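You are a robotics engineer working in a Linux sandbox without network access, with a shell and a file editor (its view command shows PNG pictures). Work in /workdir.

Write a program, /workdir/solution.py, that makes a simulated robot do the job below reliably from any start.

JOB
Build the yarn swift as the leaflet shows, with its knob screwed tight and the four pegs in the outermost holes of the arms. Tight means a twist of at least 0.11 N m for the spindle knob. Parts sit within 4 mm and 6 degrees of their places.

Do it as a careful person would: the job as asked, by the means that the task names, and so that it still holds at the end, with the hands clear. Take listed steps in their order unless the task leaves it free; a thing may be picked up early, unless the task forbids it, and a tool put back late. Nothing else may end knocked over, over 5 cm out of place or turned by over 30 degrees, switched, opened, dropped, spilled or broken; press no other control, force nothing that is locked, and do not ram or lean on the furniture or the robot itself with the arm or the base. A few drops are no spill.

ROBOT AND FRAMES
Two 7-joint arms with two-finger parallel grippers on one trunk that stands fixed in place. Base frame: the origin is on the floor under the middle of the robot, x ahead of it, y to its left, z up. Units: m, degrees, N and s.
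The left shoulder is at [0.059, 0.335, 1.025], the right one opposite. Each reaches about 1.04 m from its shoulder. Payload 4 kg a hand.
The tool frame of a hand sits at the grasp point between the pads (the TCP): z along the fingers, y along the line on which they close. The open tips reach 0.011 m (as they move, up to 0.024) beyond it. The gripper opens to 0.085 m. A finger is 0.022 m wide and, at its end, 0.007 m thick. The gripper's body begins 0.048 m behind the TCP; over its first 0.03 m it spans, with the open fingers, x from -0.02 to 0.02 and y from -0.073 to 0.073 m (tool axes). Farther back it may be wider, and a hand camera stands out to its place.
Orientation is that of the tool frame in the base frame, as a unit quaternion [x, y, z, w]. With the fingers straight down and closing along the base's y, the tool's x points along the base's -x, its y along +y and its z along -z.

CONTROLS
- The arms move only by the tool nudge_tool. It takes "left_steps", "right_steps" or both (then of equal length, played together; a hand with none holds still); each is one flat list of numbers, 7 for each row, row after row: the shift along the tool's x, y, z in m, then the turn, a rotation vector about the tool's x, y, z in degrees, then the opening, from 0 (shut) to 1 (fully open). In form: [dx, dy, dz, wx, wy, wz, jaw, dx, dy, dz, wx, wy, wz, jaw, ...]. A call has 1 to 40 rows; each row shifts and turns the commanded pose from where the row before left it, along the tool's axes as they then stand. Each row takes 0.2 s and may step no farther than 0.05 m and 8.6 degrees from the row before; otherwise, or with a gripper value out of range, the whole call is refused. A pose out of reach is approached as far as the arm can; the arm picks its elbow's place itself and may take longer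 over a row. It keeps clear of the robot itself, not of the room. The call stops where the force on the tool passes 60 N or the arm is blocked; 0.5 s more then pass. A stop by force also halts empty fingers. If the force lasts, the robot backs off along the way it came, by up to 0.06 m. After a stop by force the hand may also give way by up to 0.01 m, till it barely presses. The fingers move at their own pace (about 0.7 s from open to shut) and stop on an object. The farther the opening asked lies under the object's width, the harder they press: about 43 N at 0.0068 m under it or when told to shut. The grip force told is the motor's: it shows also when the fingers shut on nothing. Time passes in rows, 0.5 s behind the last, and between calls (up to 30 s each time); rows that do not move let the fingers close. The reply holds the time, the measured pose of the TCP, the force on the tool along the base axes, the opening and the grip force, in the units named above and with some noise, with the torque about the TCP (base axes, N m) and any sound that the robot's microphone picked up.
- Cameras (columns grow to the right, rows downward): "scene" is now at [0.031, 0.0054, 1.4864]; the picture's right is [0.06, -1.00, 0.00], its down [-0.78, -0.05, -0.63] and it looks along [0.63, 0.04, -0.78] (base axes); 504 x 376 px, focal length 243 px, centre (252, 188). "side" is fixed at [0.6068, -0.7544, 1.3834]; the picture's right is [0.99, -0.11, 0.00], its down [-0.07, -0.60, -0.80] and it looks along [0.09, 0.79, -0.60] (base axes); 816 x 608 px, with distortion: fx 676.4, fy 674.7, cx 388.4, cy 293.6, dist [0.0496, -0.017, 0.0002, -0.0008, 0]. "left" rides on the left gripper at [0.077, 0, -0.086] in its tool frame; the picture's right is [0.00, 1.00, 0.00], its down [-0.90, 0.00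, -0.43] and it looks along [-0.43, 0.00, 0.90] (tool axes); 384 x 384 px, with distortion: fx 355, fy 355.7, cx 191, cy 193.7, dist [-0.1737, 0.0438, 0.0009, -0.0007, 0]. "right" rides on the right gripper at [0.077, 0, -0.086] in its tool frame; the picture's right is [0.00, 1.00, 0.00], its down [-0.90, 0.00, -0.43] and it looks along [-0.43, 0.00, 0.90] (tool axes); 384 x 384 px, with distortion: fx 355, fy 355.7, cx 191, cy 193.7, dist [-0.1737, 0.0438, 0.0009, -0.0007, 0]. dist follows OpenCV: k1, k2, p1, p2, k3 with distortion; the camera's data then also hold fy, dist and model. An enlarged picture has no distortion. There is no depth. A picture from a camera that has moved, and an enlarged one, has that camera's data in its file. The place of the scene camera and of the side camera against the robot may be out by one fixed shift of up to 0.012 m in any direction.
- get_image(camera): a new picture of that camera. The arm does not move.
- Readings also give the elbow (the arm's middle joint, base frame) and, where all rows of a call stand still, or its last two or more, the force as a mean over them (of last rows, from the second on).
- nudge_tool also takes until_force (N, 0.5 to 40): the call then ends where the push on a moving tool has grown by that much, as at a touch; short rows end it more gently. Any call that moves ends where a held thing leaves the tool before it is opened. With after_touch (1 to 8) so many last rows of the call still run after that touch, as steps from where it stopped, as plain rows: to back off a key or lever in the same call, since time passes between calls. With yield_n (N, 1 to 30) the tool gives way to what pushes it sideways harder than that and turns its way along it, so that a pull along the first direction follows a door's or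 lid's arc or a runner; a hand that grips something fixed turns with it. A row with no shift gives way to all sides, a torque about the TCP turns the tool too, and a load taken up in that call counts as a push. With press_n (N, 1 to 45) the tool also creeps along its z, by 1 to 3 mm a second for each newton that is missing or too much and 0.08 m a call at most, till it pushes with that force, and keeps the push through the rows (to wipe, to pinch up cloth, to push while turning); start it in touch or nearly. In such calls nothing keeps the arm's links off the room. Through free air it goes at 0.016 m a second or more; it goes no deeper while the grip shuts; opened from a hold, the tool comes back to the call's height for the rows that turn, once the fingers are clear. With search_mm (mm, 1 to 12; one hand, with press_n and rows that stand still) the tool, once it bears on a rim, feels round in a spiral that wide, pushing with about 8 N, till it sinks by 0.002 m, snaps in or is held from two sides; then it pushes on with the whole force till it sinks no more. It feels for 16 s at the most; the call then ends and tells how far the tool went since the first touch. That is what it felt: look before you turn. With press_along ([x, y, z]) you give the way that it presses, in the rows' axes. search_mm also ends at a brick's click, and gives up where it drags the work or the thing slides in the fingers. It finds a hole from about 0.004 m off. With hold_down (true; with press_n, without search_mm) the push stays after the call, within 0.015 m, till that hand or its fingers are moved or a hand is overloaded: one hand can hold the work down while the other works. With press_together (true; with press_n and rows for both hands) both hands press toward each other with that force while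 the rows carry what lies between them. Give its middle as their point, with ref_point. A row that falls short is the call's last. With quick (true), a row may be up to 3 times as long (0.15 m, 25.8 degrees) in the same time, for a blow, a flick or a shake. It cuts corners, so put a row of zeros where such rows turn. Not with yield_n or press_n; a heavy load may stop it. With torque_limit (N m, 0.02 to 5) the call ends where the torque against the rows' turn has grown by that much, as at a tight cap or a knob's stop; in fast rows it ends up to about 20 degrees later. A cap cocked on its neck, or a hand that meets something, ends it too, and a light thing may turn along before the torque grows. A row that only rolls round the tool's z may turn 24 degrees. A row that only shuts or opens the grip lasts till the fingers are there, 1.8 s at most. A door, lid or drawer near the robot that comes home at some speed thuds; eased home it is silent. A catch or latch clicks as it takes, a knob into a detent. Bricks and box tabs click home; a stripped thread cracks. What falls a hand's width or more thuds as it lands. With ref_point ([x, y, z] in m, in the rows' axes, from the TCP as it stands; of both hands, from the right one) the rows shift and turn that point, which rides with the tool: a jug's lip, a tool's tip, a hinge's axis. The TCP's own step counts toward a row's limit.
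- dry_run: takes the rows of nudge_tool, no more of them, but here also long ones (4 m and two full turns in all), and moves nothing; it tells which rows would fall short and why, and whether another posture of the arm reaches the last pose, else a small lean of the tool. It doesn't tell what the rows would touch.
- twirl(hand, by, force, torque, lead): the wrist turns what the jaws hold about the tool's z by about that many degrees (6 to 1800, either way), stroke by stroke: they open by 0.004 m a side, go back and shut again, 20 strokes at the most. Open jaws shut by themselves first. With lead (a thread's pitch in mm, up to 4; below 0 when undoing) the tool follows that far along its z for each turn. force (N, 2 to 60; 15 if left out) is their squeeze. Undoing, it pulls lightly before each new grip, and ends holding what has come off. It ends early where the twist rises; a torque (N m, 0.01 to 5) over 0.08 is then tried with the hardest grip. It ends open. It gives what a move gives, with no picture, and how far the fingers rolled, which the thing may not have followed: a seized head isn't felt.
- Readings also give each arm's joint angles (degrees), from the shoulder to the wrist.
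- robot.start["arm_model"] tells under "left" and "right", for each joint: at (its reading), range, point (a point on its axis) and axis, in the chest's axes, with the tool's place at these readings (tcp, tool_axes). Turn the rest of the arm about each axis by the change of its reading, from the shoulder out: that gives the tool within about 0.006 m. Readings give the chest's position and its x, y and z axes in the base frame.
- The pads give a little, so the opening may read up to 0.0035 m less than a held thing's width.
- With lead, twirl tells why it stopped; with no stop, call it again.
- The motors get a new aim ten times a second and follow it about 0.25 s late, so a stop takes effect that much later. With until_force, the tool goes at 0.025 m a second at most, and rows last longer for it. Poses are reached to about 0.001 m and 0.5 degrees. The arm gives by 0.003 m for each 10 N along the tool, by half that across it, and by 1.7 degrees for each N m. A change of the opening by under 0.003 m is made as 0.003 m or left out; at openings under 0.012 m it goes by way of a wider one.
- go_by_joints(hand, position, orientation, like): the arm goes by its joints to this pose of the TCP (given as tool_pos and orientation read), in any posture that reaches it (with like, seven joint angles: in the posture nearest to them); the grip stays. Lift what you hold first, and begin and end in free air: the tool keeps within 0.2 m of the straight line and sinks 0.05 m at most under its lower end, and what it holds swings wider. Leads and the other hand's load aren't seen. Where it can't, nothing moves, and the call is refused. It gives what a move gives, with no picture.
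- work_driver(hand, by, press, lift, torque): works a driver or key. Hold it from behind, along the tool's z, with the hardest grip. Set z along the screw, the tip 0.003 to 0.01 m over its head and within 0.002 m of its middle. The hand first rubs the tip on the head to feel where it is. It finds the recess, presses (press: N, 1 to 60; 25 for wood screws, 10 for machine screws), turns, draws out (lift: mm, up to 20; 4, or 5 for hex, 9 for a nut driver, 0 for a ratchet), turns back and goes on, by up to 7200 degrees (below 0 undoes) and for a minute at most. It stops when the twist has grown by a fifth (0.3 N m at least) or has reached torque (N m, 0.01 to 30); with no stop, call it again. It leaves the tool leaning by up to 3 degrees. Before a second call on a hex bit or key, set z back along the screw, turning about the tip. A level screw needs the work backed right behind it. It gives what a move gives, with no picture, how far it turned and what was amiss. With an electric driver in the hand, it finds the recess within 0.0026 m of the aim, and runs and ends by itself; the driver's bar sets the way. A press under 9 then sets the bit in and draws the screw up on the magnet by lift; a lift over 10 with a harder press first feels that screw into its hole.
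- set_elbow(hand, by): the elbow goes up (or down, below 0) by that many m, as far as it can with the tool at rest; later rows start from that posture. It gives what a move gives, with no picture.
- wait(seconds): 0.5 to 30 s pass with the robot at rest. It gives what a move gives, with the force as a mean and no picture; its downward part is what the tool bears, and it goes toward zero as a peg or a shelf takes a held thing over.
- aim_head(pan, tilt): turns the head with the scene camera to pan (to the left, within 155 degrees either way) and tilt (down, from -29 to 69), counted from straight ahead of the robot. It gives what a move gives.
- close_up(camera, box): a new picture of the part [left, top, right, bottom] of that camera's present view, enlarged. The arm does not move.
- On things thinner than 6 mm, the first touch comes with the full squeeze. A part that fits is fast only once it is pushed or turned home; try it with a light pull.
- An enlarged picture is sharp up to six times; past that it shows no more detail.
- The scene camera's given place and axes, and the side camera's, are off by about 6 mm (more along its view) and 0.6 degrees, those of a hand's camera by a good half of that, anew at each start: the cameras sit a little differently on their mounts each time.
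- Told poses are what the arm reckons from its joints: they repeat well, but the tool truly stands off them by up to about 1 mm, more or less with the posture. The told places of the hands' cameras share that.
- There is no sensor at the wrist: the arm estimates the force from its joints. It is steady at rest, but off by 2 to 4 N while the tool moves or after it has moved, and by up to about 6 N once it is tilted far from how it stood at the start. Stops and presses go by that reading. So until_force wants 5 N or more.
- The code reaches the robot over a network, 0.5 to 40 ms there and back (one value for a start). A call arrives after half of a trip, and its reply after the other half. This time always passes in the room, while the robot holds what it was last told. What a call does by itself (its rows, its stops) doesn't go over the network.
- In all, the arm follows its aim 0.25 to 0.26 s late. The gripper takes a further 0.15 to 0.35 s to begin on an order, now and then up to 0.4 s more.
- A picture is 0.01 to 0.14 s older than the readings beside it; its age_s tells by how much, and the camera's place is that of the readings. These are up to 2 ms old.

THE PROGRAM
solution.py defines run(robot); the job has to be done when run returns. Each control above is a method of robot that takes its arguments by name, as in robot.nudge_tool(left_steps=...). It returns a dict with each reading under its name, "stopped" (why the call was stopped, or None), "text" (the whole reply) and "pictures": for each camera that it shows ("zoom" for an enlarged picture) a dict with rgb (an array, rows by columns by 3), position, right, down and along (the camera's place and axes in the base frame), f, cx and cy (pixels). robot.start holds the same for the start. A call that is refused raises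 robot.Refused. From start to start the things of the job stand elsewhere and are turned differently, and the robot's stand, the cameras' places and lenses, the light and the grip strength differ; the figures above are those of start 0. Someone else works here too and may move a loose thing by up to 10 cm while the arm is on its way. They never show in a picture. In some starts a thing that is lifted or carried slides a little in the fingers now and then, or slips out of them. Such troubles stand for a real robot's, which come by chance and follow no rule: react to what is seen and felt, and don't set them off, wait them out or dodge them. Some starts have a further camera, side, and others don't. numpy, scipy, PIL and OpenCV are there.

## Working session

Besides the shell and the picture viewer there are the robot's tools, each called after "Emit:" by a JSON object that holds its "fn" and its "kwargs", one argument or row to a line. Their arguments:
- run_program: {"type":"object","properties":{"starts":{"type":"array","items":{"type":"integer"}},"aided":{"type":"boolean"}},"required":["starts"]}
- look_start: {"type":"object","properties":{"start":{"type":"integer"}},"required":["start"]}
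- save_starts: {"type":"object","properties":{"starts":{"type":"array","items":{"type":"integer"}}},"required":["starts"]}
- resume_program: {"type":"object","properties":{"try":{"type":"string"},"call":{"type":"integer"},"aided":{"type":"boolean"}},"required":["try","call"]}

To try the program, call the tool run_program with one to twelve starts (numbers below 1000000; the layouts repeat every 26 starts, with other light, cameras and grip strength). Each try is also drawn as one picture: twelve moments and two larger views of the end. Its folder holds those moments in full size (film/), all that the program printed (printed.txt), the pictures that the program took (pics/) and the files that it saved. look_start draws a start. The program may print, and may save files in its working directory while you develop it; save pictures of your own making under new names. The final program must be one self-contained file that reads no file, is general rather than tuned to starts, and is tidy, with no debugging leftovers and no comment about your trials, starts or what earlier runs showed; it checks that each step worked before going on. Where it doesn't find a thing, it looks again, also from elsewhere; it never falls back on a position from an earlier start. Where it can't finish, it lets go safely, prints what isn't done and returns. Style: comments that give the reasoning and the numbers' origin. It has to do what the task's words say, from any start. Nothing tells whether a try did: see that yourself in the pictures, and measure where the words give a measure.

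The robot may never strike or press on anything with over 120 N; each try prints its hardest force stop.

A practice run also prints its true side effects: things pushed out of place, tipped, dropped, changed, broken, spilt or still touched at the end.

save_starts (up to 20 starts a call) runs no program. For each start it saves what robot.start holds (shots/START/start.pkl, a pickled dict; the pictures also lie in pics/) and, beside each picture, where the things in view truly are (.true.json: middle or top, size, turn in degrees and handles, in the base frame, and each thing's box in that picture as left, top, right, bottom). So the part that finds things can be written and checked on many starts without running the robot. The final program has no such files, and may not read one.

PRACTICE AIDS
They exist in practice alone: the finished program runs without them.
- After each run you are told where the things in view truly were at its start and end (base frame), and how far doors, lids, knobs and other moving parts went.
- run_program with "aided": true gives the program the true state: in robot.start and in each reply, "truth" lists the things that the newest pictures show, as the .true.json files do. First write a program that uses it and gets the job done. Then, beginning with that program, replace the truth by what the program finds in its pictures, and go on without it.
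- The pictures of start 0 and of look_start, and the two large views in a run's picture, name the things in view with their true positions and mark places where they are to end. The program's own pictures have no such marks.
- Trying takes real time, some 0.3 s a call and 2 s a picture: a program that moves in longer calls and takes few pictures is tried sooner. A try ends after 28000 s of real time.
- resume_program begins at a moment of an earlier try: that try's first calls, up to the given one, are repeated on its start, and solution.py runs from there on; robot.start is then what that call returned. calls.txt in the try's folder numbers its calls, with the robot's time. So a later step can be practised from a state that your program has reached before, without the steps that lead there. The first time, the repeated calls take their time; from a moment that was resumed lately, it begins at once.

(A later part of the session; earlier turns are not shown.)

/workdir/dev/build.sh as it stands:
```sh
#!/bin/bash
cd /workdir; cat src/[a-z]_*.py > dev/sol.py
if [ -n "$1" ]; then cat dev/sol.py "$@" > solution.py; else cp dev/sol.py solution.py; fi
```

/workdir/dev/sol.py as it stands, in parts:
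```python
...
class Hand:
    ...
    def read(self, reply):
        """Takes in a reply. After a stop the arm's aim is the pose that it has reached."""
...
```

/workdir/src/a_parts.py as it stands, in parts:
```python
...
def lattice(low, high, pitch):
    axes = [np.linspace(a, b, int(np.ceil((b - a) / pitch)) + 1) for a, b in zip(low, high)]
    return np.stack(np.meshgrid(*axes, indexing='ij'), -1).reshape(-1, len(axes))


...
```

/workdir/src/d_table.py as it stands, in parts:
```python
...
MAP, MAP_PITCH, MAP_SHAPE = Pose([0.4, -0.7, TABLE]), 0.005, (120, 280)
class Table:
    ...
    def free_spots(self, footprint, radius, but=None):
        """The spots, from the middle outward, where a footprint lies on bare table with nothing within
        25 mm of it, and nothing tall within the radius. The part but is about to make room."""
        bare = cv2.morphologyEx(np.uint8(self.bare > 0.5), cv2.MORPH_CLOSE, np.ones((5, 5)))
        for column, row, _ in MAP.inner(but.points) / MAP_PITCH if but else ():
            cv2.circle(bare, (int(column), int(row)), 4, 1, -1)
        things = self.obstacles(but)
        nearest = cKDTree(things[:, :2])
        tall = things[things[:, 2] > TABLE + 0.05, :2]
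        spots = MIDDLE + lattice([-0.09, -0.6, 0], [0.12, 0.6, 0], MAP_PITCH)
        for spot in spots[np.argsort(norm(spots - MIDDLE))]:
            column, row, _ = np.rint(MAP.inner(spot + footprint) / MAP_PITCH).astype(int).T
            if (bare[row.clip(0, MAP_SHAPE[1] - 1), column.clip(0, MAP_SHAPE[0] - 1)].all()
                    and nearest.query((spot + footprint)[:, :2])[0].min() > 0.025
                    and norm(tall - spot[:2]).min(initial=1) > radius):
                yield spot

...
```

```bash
        """Finds the swift anew from above, in case it has been pushed or its arms have spun."""
        built = self.table.built
        if not built:
            return
        _, view = self.overlook(built[0].pose.p)
        for index, bar in enumerate(built):
            if bar.kind in (FOOT, ARM) and not bar.flipped:
                heights = bar.pose.p[2] + np.array([-0.5, 1]) * bar.kind.half[2]
                for centre, yaw in patches(view, bar.kind.colour, heights, bar.kind.length,
                                           bar.kind.width, range(0, 180, 2)):
                    shift = (centre - bar.pose.p) * (X + Y)
                    if norm(shift) < (0.11 if bar.kind is FOOT else 0.015):
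                        angle = wrap(yaw - bar.yaw, 90)
                        guess = bar.pose.turned(turn(angle * Z), bar.pose.p).shifted(shift)
                        found = refit([view], Part(bar.kind, guess))
                        self.table.move_swift((found.pose.p - bar.pose.p) * (X + Y) * (index == 0),
                                              wrap(found.yaw - bar.yaw, 90), index)
                        break

    def set_foot(self, attempt):
        """Moves the spindle foot to where the whole swift has room, lying across the robot's front."""
        foot = self.locate(FOOT, False, attempt)
        bar = lattice([-0.135, -0.025, 0], [0.135, 0.025, 0], 0.01)
        spots = self.table.free_spots(np.vstack([bar, bar[:, [1, 0, 2]]]), ARM.half[0] + 0.02, but=foot)
        if (spot := next(spots, None)) is None:
            raise Trouble('there is no room on the table')
        seat = Pose(spot + FOOT.half[2] * Z, turn(90 * Z))
        self.put_down(self.fetch(foot, seat), seat)
        if not self.confirm(FOOT, seat):
            raise Trouble('it is not where it was put')

    def stack(self, kind, flipped, angle, height, attempt):
        """Puts one part on the spindle."""
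        foot, last = self.table.built[0], self.table.built[-1]

        def seat():
            # A bar with its notch down has to lie square to the bar before it, however that one lies.
            yaw = last.yaw + 90 if flipped else foot.yaw + angle
            return Pose(foot.pose.p + height * Z, turn(yaw * Z) @ turn(180 * flipped * X))

        def put(hand):
            expected = foot.pose.p + SPINDLE * Z
            tip, views = self.sight_target(hand, seat(), Part(Tip, Pose(expected)), expected)
            self.table.move_swift(tip.pose.p - expected)
            if flipped:
                self.table.move_swift(0 * Z, wrap(refit(views, last, 0.001).yaw - last.yaw, 180), -1)
            self.enter(hand, seat(), tip.pose.p)
            # The fingertips stand out 3 mm under a washer, so that slides the last of the way.
            self.sink(hand, seat().p[2] + (0.004 if kind is WASHER else 0.0005))

        self.install(kind, seat, put, attempt)

    def tighten(self, _):
        """Turns the knob down its 1.25 mm thread, a good six turns, until it is tight. The fingers stand
        upright for this, with their tips 8 mm over the knob's underside."""
        foot, knob = self.table.built[0], self.table.built[TOP]
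        knob.pose = Pose(self.inspect(knob).pose.p)
        if not (grasp := self.grasp(knob, knob.pose, [((0,), (0.0,), (0.008,))])):
            raise Trouble('the fingers have no room to grip it')
        hand = grasp[0]
        for _ in range(5):
            hand.twirl(by=900, force=15, torque=TWIST, lead=1.25)
            if hand.stopped:
                break
        tight = 'torque asked for' in (hand.stopped or '')
        hand.grip(KNOB.width + LET_GO)
        hand.rise(0.05)
        knob.pose = Pose(foot.pose.p + KNOB_HOME * Z)
        found = self.inspect(knob)
        if not tight or found.trust < 0.45 or abs(found.pose.p[2] - knob.pose.p[2]) > 0.003:
            raise Trouble('it is not yet tight')

    def square_arms(self):
        """The arms spin freely. Turns them back to where the leaflet shows them, halfway between the feet."""
        foot, *_, lower, upper = self.table.built[:LOWER_ARM + 2]
        for _ in range(3):
            self.follow_swift()
            off = wrap(foot.yaw + 45 - lower.yaw, 90)
            if abs(off) < 1.5:
                return
            for arm in (lower, upper):
                seat = arm.pose.turned(turn(off * Z), foot.pose.p)
                if grasp := self.grasp(arm, seat, [((22, 10), (0.09, 0.11), (0.003,))]):
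                    hand, begin = grasp[0], grasp[0].aim
                    hand.move(*[begin.turned(turn(angle * Z), foot.pose.p)
                                for angle in np.linspace(0, off, int(abs(off) / 3) + 2)])
                    self.table.move_swift(0 * Z, off, LOWER_ARM)
                    hand.grip(ARM.width + LET_GO)
                    hand.rise(0.05)
                    break
        raise Trouble('the arms are not halfway between the feet')

    def holes(self):
        """The outermost holes as (arm, end). Those far from the loose pegs come first, so that no peg
        stands in the way when the next is fetched."""
        rack = np.mean([part.pose.p for part in self.table.fixtures] or [MIDDLE], 0) + RACK.half[0] * X
        return sorted(itertools.product(self.table.built[LOWER_ARM:LOWER_ARM + 2], (1, -1)),
                      key=lambda hole: -norm(peg_seat(*hole).p - rack))

    def set_peg(self, arm, end, attempt):
        """Puts a peg into the outermost hole at one end of an arm."""
        def put(hand):
            mouth = peg_seat(arm, end).p - PEG.half[2] * Z
            found, _ = self.sight_target(hand, Pose(mouth), arm, mouth)
            hole = found.pose.outer(arm.pose.inner(mouth))
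            spun = bearing(hole - arm.pose.p) - bearing(mouth - arm.pose.p)
            self.table.move_swift(0 * Z, wrap(spun, 360), LOWER_ARM)
            self.enter(hand, Pose(hole), hole, found)
            self.sink(hand, hole[2] + PEG.half[2] + 0.001)

        self.install(PEG, lambda: peg_seat(arm, end), put, attempt)

    def empty_holes(self, _):
        """Squares the arms and looks at every peg that has been put in. Returns the holes that lack one."""
        self.square_arms()
        empty = []
        for hole in self.holes():
            seat = peg_seat(*hole)
            others = [part for part in self.table.built if norm(part.pose.p - seat.p) > 0.02]
            filled, self.table.built = len(others) < len(self.table.built), others
            if not (filled and self.confirm(PEG, seat)):
                empty.append(hole)
        return empty

    def persist(self, name, step):
        """Tries a step till it works. After trouble, it first looks where that happened, and at the swift."""
        for attempt in range(8):
            try:
                if attempt:
                    spots = [hand.pose.p for hand in self.hands if hand.pose.p[2] < TABLE + 0.25]
                    self.free_hands()
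                    self.survey(spots)
                    self.follow_swift()
                return step(attempt)
            except Trouble as trouble:
                print(f'{name}: {trouble}')
        raise Trouble(name)

    def set_pegs(self):
        for _ in range(4):
            if not (empty := self.persist('last look', self.empty_holes)):
                return
            for hole in empty:
                self.persist('peg', functools.partial(self.set_peg, *hole))
        raise Trouble('pegs')

    def build(self):
        self.persist('first look', lambda _: self.get_ready())
        self.persist(FOOT.name, self.set_foot)
        for layer in STACK:
            self.persist(layer[0].name, functools.partial(self.stack, *layer))
        self.persist('tightening', self.tighten)
        self.set_pegs()


def peg_seat(arm, end):
    return Pose(arm.pose.outer(end * OUTERMOST * X) + (ARM.half[2] + PEG.half[2]) * Z)


def run(robot):
    builder = Builder(robot)
    try:
        builder.build()
        print('The swift is built.')
    except Trouble as step:
        missing = [f'{count} x {kind.name}' for kind in KIT if (count := builder.table.wanted(kind))]
        print(f'Gave up at: {step}. Not built in: {", ".join(missing) or "nothing"}.')
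    for _ in range(3):
        try:
            builder.free_hands()
            builder.make_way()
            return
        except Trouble as trouble:
            print(f'leaving: {trouble}')
EOF
rm src/d_job.py
python3 - <<'EOF'
def sub(path, old, new, count=1):
    s=open(path).read(); assert s.count(old)>=1, (path, old[:60]); open(path,'w').write(s.replace(old,new,count))
sub('/workdir/src/a_parts.py','import itertools\n','import functools\nimport itertools\n')
sub('/workdir/src/a_parts.py','WIDEST = 0.085\n','WIDEST = 0.085\nLET_GO = 0.016    # by how much the fingers open to let go of a part\n')
sub('/workdir/src/c_hand.py','self.grip(width + 0.016)','self.grip(width + LET_GO)')
d='/workdir/dev/dbg.py'
sub(d,"after(Hand,'check_hold',lambda r,h,*e:","after(Hand,'check_hold',lambda r,h,*e,**k:")
sub(d,"round(r[2],3))))","round(r[3],3),'->',round(float(bearing(np.cross(Z,r[2].R[:,1])))),round(float(np.degrees(np.arcsin(r[2].R[2,0])))))))")
sub(d,"after(Builder,'free_seat',lambda r,*a,**k:say('  free seat',r.p*1000))","after(Builder,'put_down',lambda r,*a,**k:say('  put down',versus(r)))\nafter(Builder,'confirm',lambda r,b,k,s:say('== confirm',k.name,r))")
sub(d,"""{p.pose.p[1]*1000:.0f}"+""","""{p.pose.p[1]*1000:.0f}"+(f"/{p.tilt:.0f}" if p.tilt>1 else '')+""")
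sub(d,"if not ECHO and ': in place' not in a[0] and ': tight' not in a[0]:","if not ECHO:")
sub(d,"say('   SOUND',r[k])","say('   SOUND',r[k]); _print(f'[{len(s.log)-1}] sound',r[k])")
EOF
dev/build.sh && cat > dev/u3.py <<'EOF'
from u1 import *
import time
# offline: first survey + plans for the whole sequence on logged overview pictures
class Fake:
    Refused=ValueError
    def __init__(s,st): s.start=st
    def dry_run(s,**k): return {'text':'every row is in reach'}
ims=[]
for d in sys.argv[1:]:
    log=load(d); b=Builder(Fake(log[0][2])); T=b.table
    for c,(n,kw,r) in enumerate(log[:37]):
        if n=='close_up' and kw['box']==[0,0,384,384]:
            v=view_at(log,c); t=time.process_time(); T.take_stock(v,lambda p:v,None); print(c,'%.1fs'%(time.process_time()-t),end=' ')
    T.note_rack(); print([(p.kind.name,(p.pose.p*1000).round().tolist(),round(p.tilt)) for p in T.loose])
    ims.append(np.uint8(T.bare.clip(0,1)*255).T[::-1,::-1])
    foot=Pose([.635,-.03,.752],turn(90*Z))
    def show(part,seat):
        t=time.process_time(); r=b.plan(part,seat,GRIPS[part.kind],b.hands)
        f=lambda R:(round(float(bearing(np.cross(Z,R[:,1])))),round(float(np.degrees(np.arcsin(R[2,0])))))
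        print(part.kind.name,r and (r[0].name,f(r[1].R),f(r[2].R),r[3]),'%.1fs'%(time.process_time()-t),end=' | ')
        T.loose.remove(part); T.built.append(Part(part.kind,seat))
    first=lambda k:min([p for p in T.loose if p.kind is k],key=lambda p:p.pose.p[0])
    show(first(FOOT),foot)
    for k,f,a,h in STACK:
        p=first(k); p.pose=Pose(p.pose.p,turn(p.yaw*Z)@turn(180*f*X)) if k is ARM else p.pose
        show(p,Pose(foot.p+h*Z,turn((90+a)*Z)@turn(180*f*X)))
    for hole in b.holes(): show(first(PEG),peg_seat(*hole))
    print()
cv2.imwrite('/workdir/pics/m.png',cv2.resize(np.vstack(ims),None,fx=2,fy=2,interpolation=0))
EOF
cd dev && python3 u3.py 020_start0 020_start6 020_start9
```

```text
17 3.0s 23 2.4s 30 2.6s 35 1.0s [('spindle foot', [678.0, -34.0, 749.0], 0), ('cross foot', [688.0, 226.0, 755.0], 0), ('arm', [686.0, 294.0, 754.0], 0), ('arm', [684.0, 360.0, 753.0], 0), ('spacer', [536.0, -323.0, 752.0], 0), ('washer', [735.0, -333.0, 757.0], 0), ('washer', [795.0, -333.0, 757.0], 0), ('knob', [673.0, -332.0, 750.0], 0), ('peg', [672.0, -253.0, 797.0], 0), ('peg', [730.0, -253.0, 796.0], 0), ('peg', [615.0, -253.0, 798.0], 0), ('peg', [786.0, -253.0, 798.0], 0)]
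spindle foot ('right', (-24, 25), (90, 25), 0.055999999999999994) 0.0s | cross foot ('left', (1, 22), (0, 22), 0.055999999999999994) 0.0s | spacer ('right', (0, 30), (0, 30), 0.054000000000000006) 0.4s | washer ('right', (15, 30), (0, 30), 0.052000000000000005) 0.7s | arm ('left', (1, 22), (-45, 22), 0.05) 0.0s | arm ('left', (1, 22), (45, 22), 0.05) 0.0s | washer ('right', (15, 30), (0, 30), 0.052000000000000005) 0.5s | knob ('right', (15, 22), (0, 22), 0.05) 0.6s | peg ('right', (0, 22), (0, 22), 0.036000000000000004) 0.4s | peg ('right', (0, 34), (15, 34), 0.036000000000000004) 0.3s | peg ('right', (0, 22), (0, 22), 0.036000000000000004) 0.2s | peg ('right', (0, 22), (0, 22), 0.036000000000000004) 0.1s | 
17 3.1s 23 2.1s 30 1.5s 34 1.1s [('spindle foot', [693.0, -3.0, 753.0], 0), ('cross foot', [699.0, 276.0, 757.0], 0), ('arm', [702.0, 341.0, 760.0], 0), ('arm', [707.0, 406.0, 760.0], 0), ('spacer', [535.0, -202.0, 756.0], 0), ('washer', [730.0, -282.0, 759.0], 0), ('washer', [790.0, -282.0, 759.0], 0), ('knob', [605.0, -262.0, 755.0], 0), ('peg', [725.0, -200.0, 798.0], 0), ('peg', [783.0, -200.0, 797.0], 0), ('peg', [667.0, -199.0, 797.0], 0), ('peg', [609.0, -199.0, 797.0], 0)]
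spindle foot ('left', (-55, 25), (-90, 25), 0.055999999999999994) 0.0s | cross foot ('left', (-4, 22), (0, 22), 0.055999999999999994) 0.0s | spacer ('left', (0, 30), (0, 30), 0.054000000000000006) 0.6s | washer ('right', (15, 30), (0, 30), 0.052000000000000005) 0.7s | arm ('left', (-5, 22), (-45, 22), 0.05) 0.0s | arm ('left', (-4, 22), (45, 22), 0.05) 0.0s | washer ('right', (15, 30), (0, 30), 0.052000000000000005) 0.5s | knob ('right', (30, 22), (0, 22), 0.05) 0.8s | peg ('right', (0, 22), (0, 22), 0.036000000000000004) 0.6s | peg ('right', (0, 34), (15, 34), 0.036000000000000004) 0.4s | peg ('right', (0, 22), (0, 22), 0.036000000000000004) 0.3s | peg ('right', (0, 22), (0, 22), 0.036000000000000004) 0.2s | 
17 4.1s 23 3.7s 31 2.6s 35 1.1s [('spindle foot', [687.0, -36.0, 754.0], 0), ('cross foot', [711.0, 175.0, 757.0], 0), ('arm', [708.0, 243.0, 756.0], 0), ('arm', [706.0, 309.0, 756.0], 0), ('spacer', [566.0, -355.0, 760.0], 0), ('washer', [736.0, -384.0, 758.0], 0), ('washer', [796.0, -385.0, 759.0], 0), ('knob', [673.0, -384.0, 754.0], 0), ('peg', [788.0, -304.0, 800.0], 0), ('peg', [731.0, -303.0, 799.0], 0), ('peg', [673.0, -303.0, 798.0], 0), ('peg', [615.0, -303.0, 799.0], 0)]
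spindle foot ('right', (-4, 25), (90, 25), 0.055999999999999994) 0.0s | cross foot ('left', (2, 22), (0, 22), 0.055999999999999994) 0.1s | spacer ('right', (0, 30), (0, 30), 0.054000000000000006) 0.4s | washer ('right', (15, 30), (0, 30), 0.052000000000000005) 0.8s | arm ('left', (2, 22), (-45, 22), 0.05) 0.0s | arm ('left', (2, 22), (45, 22), 0.05) 0.0s | washer ('right', (15, 30), (0, 30), 0.052000000000000005) 0.5s | knob ('right', (15, 22), (0, 22), 0.05) 0.6s | peg ('right', (0, 22), (0, 22), 0.036000000000000004) 0.4s | peg ('right', (0, 34), (15, 34), 0.036000000000000004) 0.2s | peg ('right', (0, 22), (0, 22), 0.036000000000000004) 0.2s | peg ('right', (0, 22), (0, 22), 0.036000000000000004) 0.1s | 
```

View /workdir/pics/m.png

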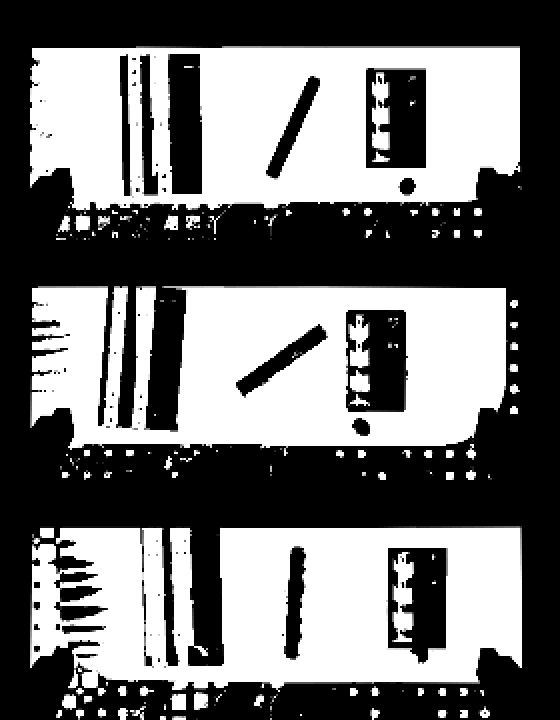

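```bash
cd /workdir && dev/build.sh dev/dbg.py
```

```text
(no output)
```

```bash
cd /workdir && python3 - <<'EOF'
def sub(path, old, new, count=1):
    s=open(path).read(); assert s.count(old)>=1, (path, old[:60]); open(path,'w').write(s.replace(old,new,count))
t='src/d_table.py'
sub(t,"bare = cv2.morphologyEx(np.uint8(self.bare > 0.5), cv2.MORPH_CLOSE, np.ones((5, 5)))","bare = cv2.medianBlur(np.uint8(self.bare > 0.5), 5)")
sub(t,"lattice([-0.09, -0.6, 0], [0.12, 0.6, 0], MAP_PITCH)","lattice([-0.09, -0.46, 0], [0.12, 0.52, 0], MAP_PITCH)")
EOF
dev/build.sh dev/dbg.py
```

```text
(no output)
```

Emit:
{"fn": "run_program", "kwargs": {
  "starts": [0,6,9,11,13,18],
  "aided": true
}}

```text
start 0: the program ran to its end; ended at 918 s after 562 calls; force stops 0; side effects: none; picture: runs/021_start0/film.png
truly, at the start (base frame, m): spindle foot middle [0.678, -0.037, 0.789], turned 156.0 degrees; cross foot middle [0.69, 0.225, 0.758], turned 1.0 degrees; spindle spacer middle [0.536, -0.324, 0.755], turned 141.0 degrees; nylon washer middle [0.735, -0.335, 0.757], turned -90.0 degrees; nylon washer middle [0.795, -0.335, 0.757], turned -90.0 degrees; swift arm middle [0.688, 0.293, 0.755], turned 1.0 degrees; swift arm middle [0.687, 0.359, 0.755], turned 1.0 degrees; yarn peg middle [0.615, -0.255, 0.792], turned -90.0 degrees; yarn peg middle [0.672, -0.255, 0.792], turned -90.0 degrees; yarn peg middle [0.729, -0.255, 0.792], turned -90.0 degrees; yarn peg middle [0.786, -0.255, 0.792], turned -90.0 degrees; spindle knob middle [0.672, -0.335, 0.757], turned 0.0 degrees; arm board middle [0.688, 0.293, 0.743], turned -89.0 degrees; peg board middle [0.7, -0.295, 0.751], turned -90.0 degrees
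truly, at the end (base frame, m): spindle foot middle [0.632, -0.031, 0.789], turned -92.0 degrees; cross foot middle [0.631, -0.032, 0.752], turned -2.0 degrees; spindle spacer middle [0.631, -0.032, 0.779], turned 134.0 degrees; nylon washer middle [0.632, -0.032, 0.797], turned -135.0 degrees; nylon washer middle [0.632, -0.032, 0.821], turned -107.0 degrees; swift arm middle [0.632, -0.032, 0.809], turned -47.0 degrees; swift arm middle [0.632, -0.031, 0.809], turned 43.0 degrees; yarn peg middle [0.527, 0.083, 0.848], turned -90.0 degrees; yarn peg middle [0.746, 0.074, 0.847], turned -75.0 degrees; yarn peg middle [0.519, -0.136, 0.849], turned -90.0 degrees; yarn peg middle [0.737, -0.146, 0.848], turned -90.0 degrees; spindle knob middle [0.632, -0.031, 0.836], turned -16.0 degrees; arm board middle [0.688, 0.293, 0.743], turned -89.0 degrees; peg board middle [0.7, -0.295, 0.751], turned -90.0 degrees
[561] The swift is built.
calls 563 clock 918.4 cpu 40

start 6: the program ran to its end; ended at 1466 s after 956 calls; force stops 0; side effects: ys peg1 on the floor; picture: runs/021_start6/film.png
truly, at the start (base frame, m): spindle foot middle [0.697, -0.005, 0.789], turned 125.0 degrees; cross foot middle [0.698, 0.275, 0.758], turned -5.0 degrees; spindle spacer middle [0.541, -0.204, 0.755], turned -95.0 degrees; nylon washer middle [0.735, -0.285, 0.757], turned -90.0 degrees; nylon washer middle [0.795, -0.285, 0.757], turned -90.0 degrees; swift arm middle [0.703, 0.343, 0.755], turned -5.0 degrees; swift arm middle [0.708, 0.409, 0.755], turned -5.0 degrees; yarn peg middle [0.615, -0.205, 0.792], turned -90.0 degrees; yarn peg middle [0.672, -0.205, 0.792], turned -90.0 degrees; yarn peg middle [0.729, -0.205, 0.792], turned -90.0 degrees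; yarn peg middle [0.786, -0.205, 0.792], turned -90.0 degrees; spindle knob middle [0.611, -0.262, 0.757], turned -15.0 degrees; peg board middle [0.7, -0.245, 0.751], turned -90.0 degrees; arm board middle [0.703, 0.343, 0.743], turned -95.0 degrees
truly, at the end (base frame, m): spindle foot middle [0.641, -0.01, 0.789], turned 89.0 degrees; cross foot middle [0.641, -0.01, 0.752], turned -1.0 degrees; spindle spacer middle [0.641, -0.01, 0.779], turned -97.0 degrees; nylon washer middle [0.641, -0.01, 0.797], turned -102.0 degrees; nylon washer middle [0.641, -0.01, 0.821], turned -97.0 degrees; swift arm middle [0.641, -0.01, 0.809], turned -21.0 degrees; swift arm middle [0.641, -0.01, 0.809], turned 69.0 degrees; yarn peg middle [0.146, 0.482, 0.008], turned -85.0 degrees; yarn peg middle [0.912, 0.117, 0.748], turned 31.0 degrees; yarn peg middle [0.201, -0.003, 0.054], turned 83.0 degrees; yarn peg middle [0.59, -0.152, 0.748], turned -88.0 degrees; spindle knob middle [0.641, -0.01, 0.836], turned -46.0 degrees; arm board middle [0.703, 0.343, 0.743], turned -95.0 degrees; peg board middle [0.7, -0.245, 0.751], turned -90.0 degrees
[608] peg: it is not on its seat
[641] peg: the swift is no longer where it was
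[700] peg: it is not on its seat
[740] peg: it does not go down to its seat
[742] sound thud, thud, thud
[792] peg: it does not go down to its seat
[846] sound thud
[851] peg: it is not on its seat
[902] peg: the fingers have no room to grip it
[955] peg: the fingers have no room to grip it
[955] Gave up at: peg. Not built in: 1 x peg.
calls 957 clock 1465.9 cpu 107

start 9: the program ran to its end; ended at 1036 s after 632 calls; force stops 0; side effects: none; picture: runs/021_start9/film.png
truly, at the start (base frame, m): spindle foot middle [0.687, -0.038, 0.789], turned 176.0 degrees; cross foot middle [0.706, 0.176, 0.758], turned 2.0 degrees; spindle spacer middle [0.568, -0.356, 0.76], turned 148.0 degrees; nylon washer middle [0.735, -0.385, 0.757], turned -90.0 degrees; nylon washer middle [0.795, -0.385, 0.757], turned -90.0 degrees; swift arm middle [0.704, 0.244, 0.755], turned 2.0 degrees; swift arm middle [0.702, 0.31, 0.755], turned 2.0 degrees; yarn peg middle [0.615, -0.305, 0.792], turned -90.0 degrees; yarn peg middle [0.672, -0.305, 0.792], turned -90.0 degrees; yarn peg middle [0.729, -0.305, 0.792], turned -90.0 degrees; yarn peg middle [0.786, -0.305, 0.792], turned -90.0 degrees; spindle knob middle [0.672, -0.385, 0.757], turned 0.0 degrees; peg board middle [0.7, -0.345, 0.751], turned -90.0 degrees
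truly, at the end (base frame, m): spindle foot middle [0.635, -0.027, 0.789], turned -88.0 degrees; cross foot middle [0.635, -0.027, 0.752], turned 1.0 degrees; spindle spacer middle [0.635, -0.027, 0.779], turned 159.0 degrees; nylon washer middle [0.635, -0.027, 0.797], turned -105.0 degrees; nylon washer middle [0.635, -0.026, 0.821], turned -103.0 degrees; swift arm middle [0.635, -0.026, 0.809], turned -43.0 degrees; swift arm middle [0.635, -0.026, 0.809], turned 46.0 degrees; yarn peg middle [0.522, 0.081, 0.848], turned -90.0 degrees; yarn peg middle [0.743, 0.087, 0.847], turned -75.0 degrees; yarn peg middle [0.529, -0.137, 0.849], turned -90.0 degrees; yarn peg middle [0.748, -0.132, 0.848], turned -90.0 degrees; spindle knob middle [0.635, -0.027, 0.836], turned -11.0 degrees; peg board middle [0.7, -0.345, 0.751], turned -90.0 degrees; arm board middle [0.704, 0.244, 0.743], turned -88.0 degrees
[111] cross foot: it is not on its seat
[260] arm: it slipped out of the fingers
[631] The swift is built.
calls 633 clock 1035.7 cpu 51

start 11: the program ran to its end; ended at 988 s after 615 calls; force stops 0; side effects: none; picture: runs/021_start11/film.png
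truly, at the start (base frame, m): spindle foot middle [0.68, 0.098, 0.789], turned -37.0 degrees; cross foot middle [0.751, 0.317, 0.758], turned 172.0 degrees; spindle spacer middle [0.61, -0.235, 0.761], turned -90.0 degrees; nylon washer middle [0.735, -0.235, 0.757], turned -90.0 degrees; nylon washer middle [0.795, -0.235, 0.757], turned -90.0 degrees; swift arm middle [0.686, 0.398, 0.755], turned 0.0 degrees; swift arm middle [0.705, 0.466, 0.755], turned 0.0 degrees; yarn peg middle [0.615, -0.155, 0.792], turned -90.0 degrees; yarn peg middle [0.672, -0.155, 0.792], turned -90.0 degrees; yarn peg middle [0.729, -0.155, 0.792], turned -90.0 degrees; yarn peg middle [0.786, -0.155, 0.792], turned -90.0 degrees; spindle knob middle [0.672, -0.235, 0.757], turned 0.0 degrees; peg board middle [0.7, -0.195, 0.751], turned -90.0 degrees; arm board middle [0.705, 0.4, 0.743], turned -90.0 degrees
truly, at the end (base frame, m): spindle foot middle [0.632, 0.048, 0.789], turned -94.0 degrees; cross foot middle [0.632, 0.048, 0.752], turned 177.0 degrees; spindle spacer middle [0.632, 0.048, 0.779], turned -93.0 degrees; nylon washer middle [0.632, 0.048, 0.797], turned -108.0 degrees; nylon washer middle [0.632, 0.048, 0.821], turned -114.0 degrees; swift arm middle [0.632, 0.048, 0.809], turned -50.0 degrees; swift arm middle [0.632, 0.048, 0.809], turned 41.0 degrees; yarn peg middle [0.531, 0.165, 0.848], turned -90.0 degrees; yarn peg middle [0.75, 0.15, 0.848], turned -75.0 degrees; yarn peg middle [0.515, -0.054, 0.848], turned -90.0 degrees; yarn peg middle [0.732, -0.07, 0.848], turned -90.0 degrees; spindle knob middle [0.632, 0.048, 0.836], turned -14.0 degrees; arm board middle [0.705, 0.4, 0.743], turned -90.0 degrees; peg board middle [0.7, -0.195, 0.751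], turned -90.0 degrees
[232] arm: it is no longer where it was
[614] The swift is built.
calls 616 clock 987.8 cpu 44

start 13: the program ran to its end; ended at 1310 s after 1193 calls; force stops 0; side effects: none; picture: runs/021_start13/film.png
truly, at the start (base frame, m): spindle foot middle [0.698, -0.164, 0.789], turned 172.0 degrees; cross foot middle [0.713, 0.178, 0.758], turned 172.0 degrees; spindle spacer middle [0.536, -0.341, 0.755], turned 61.0 degrees; nylon washer middle [0.735, -0.385, 0.757], turned -90.0 degrees; nylon washer middle [0.795, -0.385, 0.757], turned -90.0 degrees; swift arm middle [0.686, 0.25, 0.755], turned 0.0 degrees; swift arm middle [0.687, 0.316, 0.755], turned 0.0 degrees; yarn peg middle [0.615, -0.305, 0.792], turned -90.0 degrees; yarn peg middle [0.672, -0.305, 0.792], turned -90.0 degrees; yarn peg middle [0.729, -0.305, 0.792], turned -90.0 degrees; yarn peg middle [0.786, -0.305, 0.792], turned -90.0 degrees; spindle knob middle [0.667, -0.346, 0.757], turned -92.0 degrees; peg board middle [0.7, -0.345, 0.751], turned -90.0 degrees; arm board middle [0.686, 0.25, 0.743], turned -90.0 degrees
truly, at the end (base frame, m): spindle foot middle [0.64, -0.027, 0.789], turned -91.0 degrees; cross foot middle [0.64, -0.027, 0.752], turned 178.0 degrees; spindle spacer middle [0.64, -0.027, 0.779], turned 59.0 degrees; nylon washer middle [0.639, -0.027, 0.797], turned -105.0 degrees; nylon washer middle [0.64, -0.027, 0.821], turned -96.0 degrees; swift arm middle [0.64, -0.027, 0.809], turned -45.0 degrees; swift arm middle [0.64, -0.026, 0.809], turned 46.0 degrees; yarn peg middle [0.529, 0.083, 0.848], turned -90.0 degrees; yarn peg middle [0.531, -0.137, 0.849], turned 135.0 degrees; yarn peg middle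 [0.748, 0.085, 0.847], turned -51.0 degrees; yarn peg middle [0.718, -0.152, 0.748], turned -149.0 degrees; spindle knob middle [0.64, -0.027, 0.836], turned -164.0 degrees; peg board middle [0.7, -0.345, 0.751], turned -90.0 degrees; arm board middle [0.686, 0.25, 0.743], turned -90.0 degrees
[110] cross foot: it is not on its seat
[453] sound thud
[453] peg: it slipped out of the fingers
[612] peg: it is no longer where it was
[836] sound thud
[836] peg: it slipped out of the fingers
[893] peg: the fingers have no room to grip it
[943] peg: the fingers have no room to grip it
[993] peg: the fingers have no room to grip it
[1043] peg: the fingers have no room to grip it
[1092] peg: the fingers have no room to grip it
[1142] peg: the fingers have no room to grip it
[1192] peg: the fingers have no room to grip it
[1192] Gave up at: peg. Not built in: 1 x peg.
calls 1194 clock 1310.5 cpu 133

start 18: the program ran to its end; ended at 1359 s after 1100 calls; force stops 0; side effects: none; picture: runs/021_start18/film.png
truly, at the start (base frame, m): spindle foot middle [0.712, 0.071, 0.789], turned -179.0 degrees; cross foot middle [0.713, 0.227, 0.758], turned -178.0 degrees; spindle spacer middle [0.566, -0.342, 0.759], turned -78.0 degrees; nylon washer middle [0.735, -0.335, 0.757], turned -90.0 degrees; nylon washer middle [0.795, -0.335, 0.757], turned -90.0 degrees; swift arm middle [0.705, 0.3, 0.755], turned 0.0 degrees; swift arm middle [0.705, 0.366, 0.755], turned 0.0 degrees; yarn peg middle [0.615, -0.255, 0.792], turned -90.0 degrees; yarn peg middle [0.672, -0.255, 0.792], turned -90.0 degrees; yarn peg middle [0.729, -0.255, 0.792], turned -90.0 degrees; yarn peg middle [0.786, -0.255, 0.792], turned -90.0 degrees; spindle knob middle [0.684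, -0.343, 0.757], turned 73.0 degrees; arm board middle [0.705, 0.3, 0.743], turned -90.0 degrees
truly, at the end (base frame, m): spindle foot middle [0.637, -0.029, 0.789], turned -88.0 degrees; cross foot middle [0.637, -0.029, 0.752], turned -178.0 degrees; spindle spacer middle [0.637, -0.029, 0.779], turned -73.0 degrees; nylon washer middle [0.637, -0.029, 0.797], turned -73.0 degrees; nylon washer middle [0.637, -0.029, 0.821], turned -102.0 degrees; swift arm middle [0.637, -0.029, 0.809], turned -49.0 degrees; swift arm middle [0.637, -0.029, 0.809], turned 40.0 degrees; yarn peg middle [0.597, -0.141, 0.748], turned 23.0 degrees; yarn peg middle [0.535, 0.088, 0.847], turned -94.0 degrees; yarn peg middle [0.895, 0.113, 0.748], turned -47.0 degrees; yarn peg middle [0.518, -0.129, 0.847], turned -75.0 degrees; spindle knob middle [0.637, -0.029, 0.836], turned 76.0 degrees; arm board middle [0.705, 0.3, 0.743], turned -90.0 degrees; peg board middle [0.7, -0.295, 0.751], turned -90.0 degrees
[112] cross foot: it is not on its seat
[409] peg: it slipped out of the fingers
[445] peg: the fingers have no room to grip it
[533] peg: the fingers have no room to grip it
[577] peg: the fingers have no room to grip it
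[649] peg: the fingers have no room to grip it
[677] peg: the fingers have no room to grip it
[724] peg: it is not on its seat
[756] peg: the swift is no longer where it was
[814] peg: the fingers have no room to grip it
[851] peg: the fingers have no room to grip it
[917] peg: the fingers have no room to grip it
[943] peg: the fingers have no room to grip it
[969] peg: the fingers have no room to grip it
[995] peg: the fingers have no room to grip it
[1021] peg: the fingers have no room to grip it
[1047] peg: the fingers have no room to grip it
[1073] peg: the fingers have no room to grip it
[1099] peg: the fingers have no room to grip it
[1099] Gave up at: peg. Not built in: 1 x peg.
calls 1101 clock 1358.5 cpu 185
```

```bash
cd /workdir && cat > dev/d.sh <<'EOF'
#!/bin/bash
# d.sh run from to [exclude-regex]
awk -F'[][ ]' -v a=$2 -v b=$3 '$2>=a && $2<=b' /workdir/runs/$1/detail.txt | grep -Ev "${4:-feel True}" | sed -E 's/ +/ /g; s/\[ /[/g; s/ \]/]/g; s/ [0-9]+s\]/]/' | cut -c1-${W:-165}
EOF
chmod +x dev/d.sh; dev/d.sh 021_start6 400 745 "feel True|stock|hold|dry" | head -70
```

```text
[409] target arm [635.2 -13.4 810.8] tilt 0.4 q 0.74 yaw 133.5 | err [-0.8 -1.4 1.8] tilt 0 yaw -46.0
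[424] inspect peg [528.7 99.6 856.3] tilt 0.0 q 0.99 | err [-0.3 -0.4 0.3] tilt 0
[424] == confirm peg True
[432] plan peg [670.6 -205.6 800.] tilt 0.0 q 1.00 | err [-1.4 -0.6 0.] tilt 0 ('right', 0, 34, 0.036, '->', 15, 34)
[437] plan peg [670.7 -205.7 800.9] tilt 0.0 q 1.00 | err [-1.3 -0.7 0.9] tilt 0 ('right', 0, 34, 0.036, '->', 15, 34)
[451] target arm [635.1 -13.6 808.2] tilt 0.6 q 0.73 yaw -136.3 | err [-0.9 -1.6 -0.8] tilt 0 yaw -47.0
[466] inspect peg [747.8 93.6 856.1] tilt 0.4 q 0.95 | err [-0.2 -0.4 1.1] tilt 0
[466] == confirm peg True
[473] plan peg [727.3 -205.6 799.5] tilt 0.0 q 1.00 | err [-1.7 -0.6 -0.5] tilt 0 ('right', 0, 22, 0.036, '->', 0, 22)
[478] plan peg [727.8 -205.7 800.6] tilt 0.0 q 1.00 | err [-1.2 -0.7 0.6] tilt 0 ('right', 0, 22, 0.036, '->', 0, 22)
[492] target arm [634.9 -13.2 808.4] tilt 0.3 q 0.65 yaw -136.6 | err [-1.1 -1.2 -0.6] tilt 0 yaw -47.0
[506] inspect peg [522.1 -120.5 856.6] tilt 0.6 q 0.99 | err [-0.9 -0.5 0.6] tilt 0
[506] == confirm peg True
[511] plan peg [784.3 -206. 800.6] tilt 0.0 q 1.00 | err [-1.7 -1. 0.6] tilt 0 ('right', 0, 22, 0.036, '->', 0, 22)
[516] plan peg [785. -205.4 801.2] tilt 0.0 q 1.00 | err [-1. -0.4 1.2] tilt 0 ('right', 0, 22, 0.036, '->', 0, 22)
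[530] target arm [634.5 -13.1 811.2] tilt 0.1 q 0.74 yaw 133.6 | err [-1.5 -1.1 2.2] tilt 0 yaw -47.0
[544] inspect peg [741. -125.6 857.5] tilt 0.3 q 0.99 | err [-1. -0.6 1.5] tilt 0
[544] == confirm peg True
[547] swift spindle foot [634.3 -12.4 753.2] tilt 0.0 q 0.96 yaw 89.5 | err [-1.7 -0.4 1.2] tilt 0 yaw 90.0 arm [633.8 -12.4 810.2] tilt 0.0 q 0.87 yaw 133.6 | err [
[553] inspect peg [528.9 99.8 855.9] tilt 0.1 q 1.00 | err [-1.1 -0.2 -0.1] tilt 0
[553] == confirm peg True
[558] inspect peg [748.2 93. 855.6] tilt 0.7 q 1.00 | err [-0.8 -1. -0.4] tilt 1
[558] == confirm peg False
[564] inspect peg [522.1 -120.4 857.1] tilt 0.8 q 1.00 | err [-0.9 -0.4 1.1] tilt 1
[564] == confirm peg True
[569] inspect peg [740.9 -125.6 857.4] tilt 0.3 q 0.99 | err [-1.1 -0.6 1.4] tilt 0
[569] == confirm peg True
[575] plan peg [748.2 92.8 855.5] tilt 0.0 q 1.00 | err [-0.8 -1.2 -0.5] tilt 1 ('left', 0, 22, 0.036, '->', 0, 22)
[580] plan peg [748.3 93.1 856.6] tilt 0.0 q 1.00 | err [-0.7 -0.9 0.6] tilt 1 ('left', 0, 22, 0.036, '->', 0, 22)
[594] target arm [634.4 -12.8 811.1] tilt 1.0 q 0.74 yaw -136.8 | err [-1.6 -0.8 2.1] tilt 0 yaw -47.0
[608] inspect peg [749.3 94.3 855.7] tilt 0.4 q 0.98 | err [-0.7 -0.7 0.7] tilt 0
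[608] == confirm peg False
[608] ## peg: it is not on its seat
[615] swift spindle foot [634.1 -12.5 753.2] tilt 0.0 q 0.96 yaw 89.7 | err [-1.9 -0.5 1.2] tilt 0 yaw 90.0 arm [633.6 -12.5 810.2] tilt 0.0 q 0.87 yaw 133.2 | err [
[621] inspect peg [749.2 94.4 854.9] tilt 0.4 q 0.97 | err [-0.8 -0.6 -0.1] tilt 0
[621] == confirm peg False
[622] plan peg [749.2 94.4 854.9] tilt 0.0 q 0.97 | err [-0.8 -0.6 -0.1] tilt 0 ('left', 0, 22, 0.036, '->', 0, 22)
[627] plan peg [749. 94.4 855.1] tilt 0.0 q 0.97 | err [-1. -0.6 0.1] tilt 0 ('left', 0, 22, 0.036, '->', 0, 22)
[641] ## peg: the swift is no longer where it was
[648] put down peg [637.3 170.6 792.7] tilt 0.0 q 1.00 | err [-0.7 -1.4 -30.3] tilt 0
[656] swift spindle foot [634.4 -11.7 753.2] tilt 0.0 q 0.96 yaw 89.4 | err [-1.6 -0.7 1.2] tilt 0 yaw 89.0 arm [633.9 -11.6 810.2] tilt 0.0 q 0.87 yaw 118.1 | err [
[662] inspect peg [766.3 60.3 857.3] tilt 3.4 q 0.00 | err [129.3 -111.7 64.3] tilt 1
[662] == confirm peg False
[667] plan peg [636.2 170.7 792.] tilt 0.0 q 1.00 | err [-0.8 -1.3 -1.] tilt 1 ('left', -60, 22, 0.036, '->', -15, 22)
[672] plan peg [636.9 171.4 793.] tilt 0.0 q 1.00 | err [-0.1 -0.6 -0.] tilt 1 ('left', -60, 22, 0.036, '->', -15, 22)
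[686] target arm [634.1 -10.8 811.8] tilt 1.1 q 0.71 yaw -152.5 | err [-0.9 0.2 2.8] tilt 180 yaw 28.0
[700] inspect peg [773.1 61.7 856.2] tilt 0.2 q 0.99 | err [-0.9 -1.3 0.2] tilt 0
[700] == confirm peg False
[700] ## peg: it is not on its seat
[707] swift spindle foot [634.3 -11.9 753.2] tilt 0.0 q 0.96 yaw 89.4 | err [-1.7 -0.9 1.2] tilt 0 yaw 89.0 arm [633.8 -11.8 810.2] tilt 0.0 q 0.87 yaw 117.9 | err [
[713] inspect peg [773. 61.8 856.2] tilt 0.2 q 0.99 | err [-1. -1.2 0.2] tilt 0
[713] == confirm peg False
[714] plan peg [773. 61.8 856.2] tilt 0.0 q 0.99 | err [-1. -1.2 0.2] tilt 0 ('left', 0, 28, 0.036, '->', 0, 28)
[719] plan peg [773. 61.6 855.4] tilt 0.0 q 0.99 | err [-1. -1.4 -0.6] tilt 0 ('left', 0, 28, 0.036, '->', 0, 28)
[733] target arm [635.9 -11. 810.2] tilt 0.0 q 0.69 yaw -152.1 | err [-1.1 -1. 1.2] tilt 0 yaw -62.0
[740] ## peg: it does not go down to its seat
[742] SOUND thud, thud, thud
```

```bash
cd /workdir && dev/d.sh 021_start6 627 642 "xxx"; python3 dev/show.py 021_start6 -l 628:641 | grep -v close_up | cut -c1-140;  dev/d.sh 021_start6 733 745 "xxx"; python3 dev/show.py 021_start6 -l 734:744 | grep -v close_up| cut -c1-160; python3 dev/show.py 021_start6 637 640 732 737 738 740 739
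```

```text
[627] plan peg [749. 94.4 855.1] tilt 0.0 q 0.97 | err [-1. -0.6 0.1] tilt 0 ('left', 0, 22, 0.036, '->', 0, 22)
[630] feel True [1.6 1.1 0.7] F [1.3, 2.0, 0.8]
[634] hold peg [749.1 94.6 894.3] tilt 0.3 q 0.96 | err [-0.9 -0.4 -0.7] tilt 0 in hand [-8.58 0.07 32.35]
[638] hold peg [712.1 71. 892.1] tilt 0.3 q 0.98 | err [-0.9 -1. 0.1] tilt 0 in hand [-8.62 0.07 32.41]
[641] hold peg [711.7 114.9 892.] tilt 0.3 q 0.98 | err [-1.3 -1.1 0.] tilt 0 in hand [-8.62 0.07 32.41]
[641] ## peg: the swift is no longer where it was
628 nudge_tool left 1027.4 [0.744, 0.0948, 0.9385] 0.0359 [3.0, 2.0, 0.9] {'left_steps': 1}  []
629 nudge_tool left 1029.4 [0.744, 0.0948, 0.9385] 0.0359 [3.2, 2.0, 0.9] {'left_steps': 7}  []
630 nudge_tool left 1032.9 [0.7446, 0.0951, 0.8877] 0.0359 [1.3, 2.0, 0.8] {'left_steps': 15, 'until_force': 6}  []
632 nudge_tool left 1034.1 [0.7445, 0.0949, 0.8877] 0.0155 [1.2, 1.8, 0.9] {'left_steps': 1}  []
633 nudge_tool left 1035.5 [0.7448, 0.0946, 0.9275] 0.0155 [1.3, 1.9, 0.9] {'left_steps': 4}  []
635 nudge_tool left 1037.5 [0.7402, 0.0929, 0.9408] 0.0155 [2.0, 0.4, 2.5] {'left_steps': 7}  []
636 nudge_tool left 1039.7 [0.7079, 0.0709, 0.9254] 0.0155 [1.2, 0.2, 2.9] {'left_steps': 8}  []
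639 nudge_tool left 1042.0 [0.7075, 0.1148, 0.9253] 0.0155 [1.1, -1.4, 0.8] {'left_steps': 8}  []
[733] hold peg [735.6 81.8 892.1] tilt 0.3 q 0.91 | err [-0.4 -1.2 0.1] tilt 0 in hand [-11.58 0.09 30.85]
[733] target arm [635.9 -11. 810.2] tilt 0.0 q 0.69 yaw -152.1 | err [-1.1 -1. 1.2] tilt 0 yaw -62.0
[736] feel True [1.5 0.9 0.8] F [1.1, 1.6, 2.1]
[737] hold peg [774.5 62.1 866.4] tilt 0.3 q 0.95 | err [-0.5 -0.9 0.4] tilt 0 in hand [-11.47 0.05 30.73]
[739] feel True [2.3 0.3 3.3] F [0.6, 1.6, 4.6]
[740] hold peg [775.5 61.5 860.9] tilt 0.5 q 0.94 | err [-0.5 -0.5 0.9] tilt 1 in hand [-11.45 0.05 30.71]
[740] ## peg: it does not go down to its seat
[742] SOUND thud, thud, thud
[743] hold peg [701.2 156.2 822.8] tilt 0.2 q 0.98 | err [-0.8 -0.8 0.8] tilt 0 in hand [-11.58 0.04 30.84]
[745] feel True [1.8 0.4 1.] F [2.0, 3.0, 5.1]
734 nudge_tool left 1171.7 [0.7695, 0.0621, 0.9107] 0.0159 [0.5, 3.2, 0.8] {'left_steps': 4}  []
735 nudge_tool left 1172.8 [0.7694, 0.0622, 0.9109] 0.0159 [0.7, 3.2, 0.8] {'left_steps': 3}  []
736 nudge_tool left 1175.2 [0.7695, 0.0619, 0.8988] 0.0159 [1.1, 1.6, 2.1] {'left_steps': 9, 'until_force': 6}  []
739 nudge_tool left 1176.8 [0.7703, 0.0613, 0.8933] 0.0159 [0.6, 1.6, 4.6] {'left_steps': 5, 'until_force': 6}  []
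741 dry_run left 0.0 None None None {'left_steps': 3}  []
742 nudge_tool left 1183.9 [0.6963, 0.1561, 0.8554] 0.0159 [0.8, 1.5, 1.1] {'left_steps': 13}  []
744 nudge_tool left 1185.1 [0.6966, 0.1557, 0.8411] 0.0159 [2.0, 3.8, 0.8] {'left_steps': 3}  []
```

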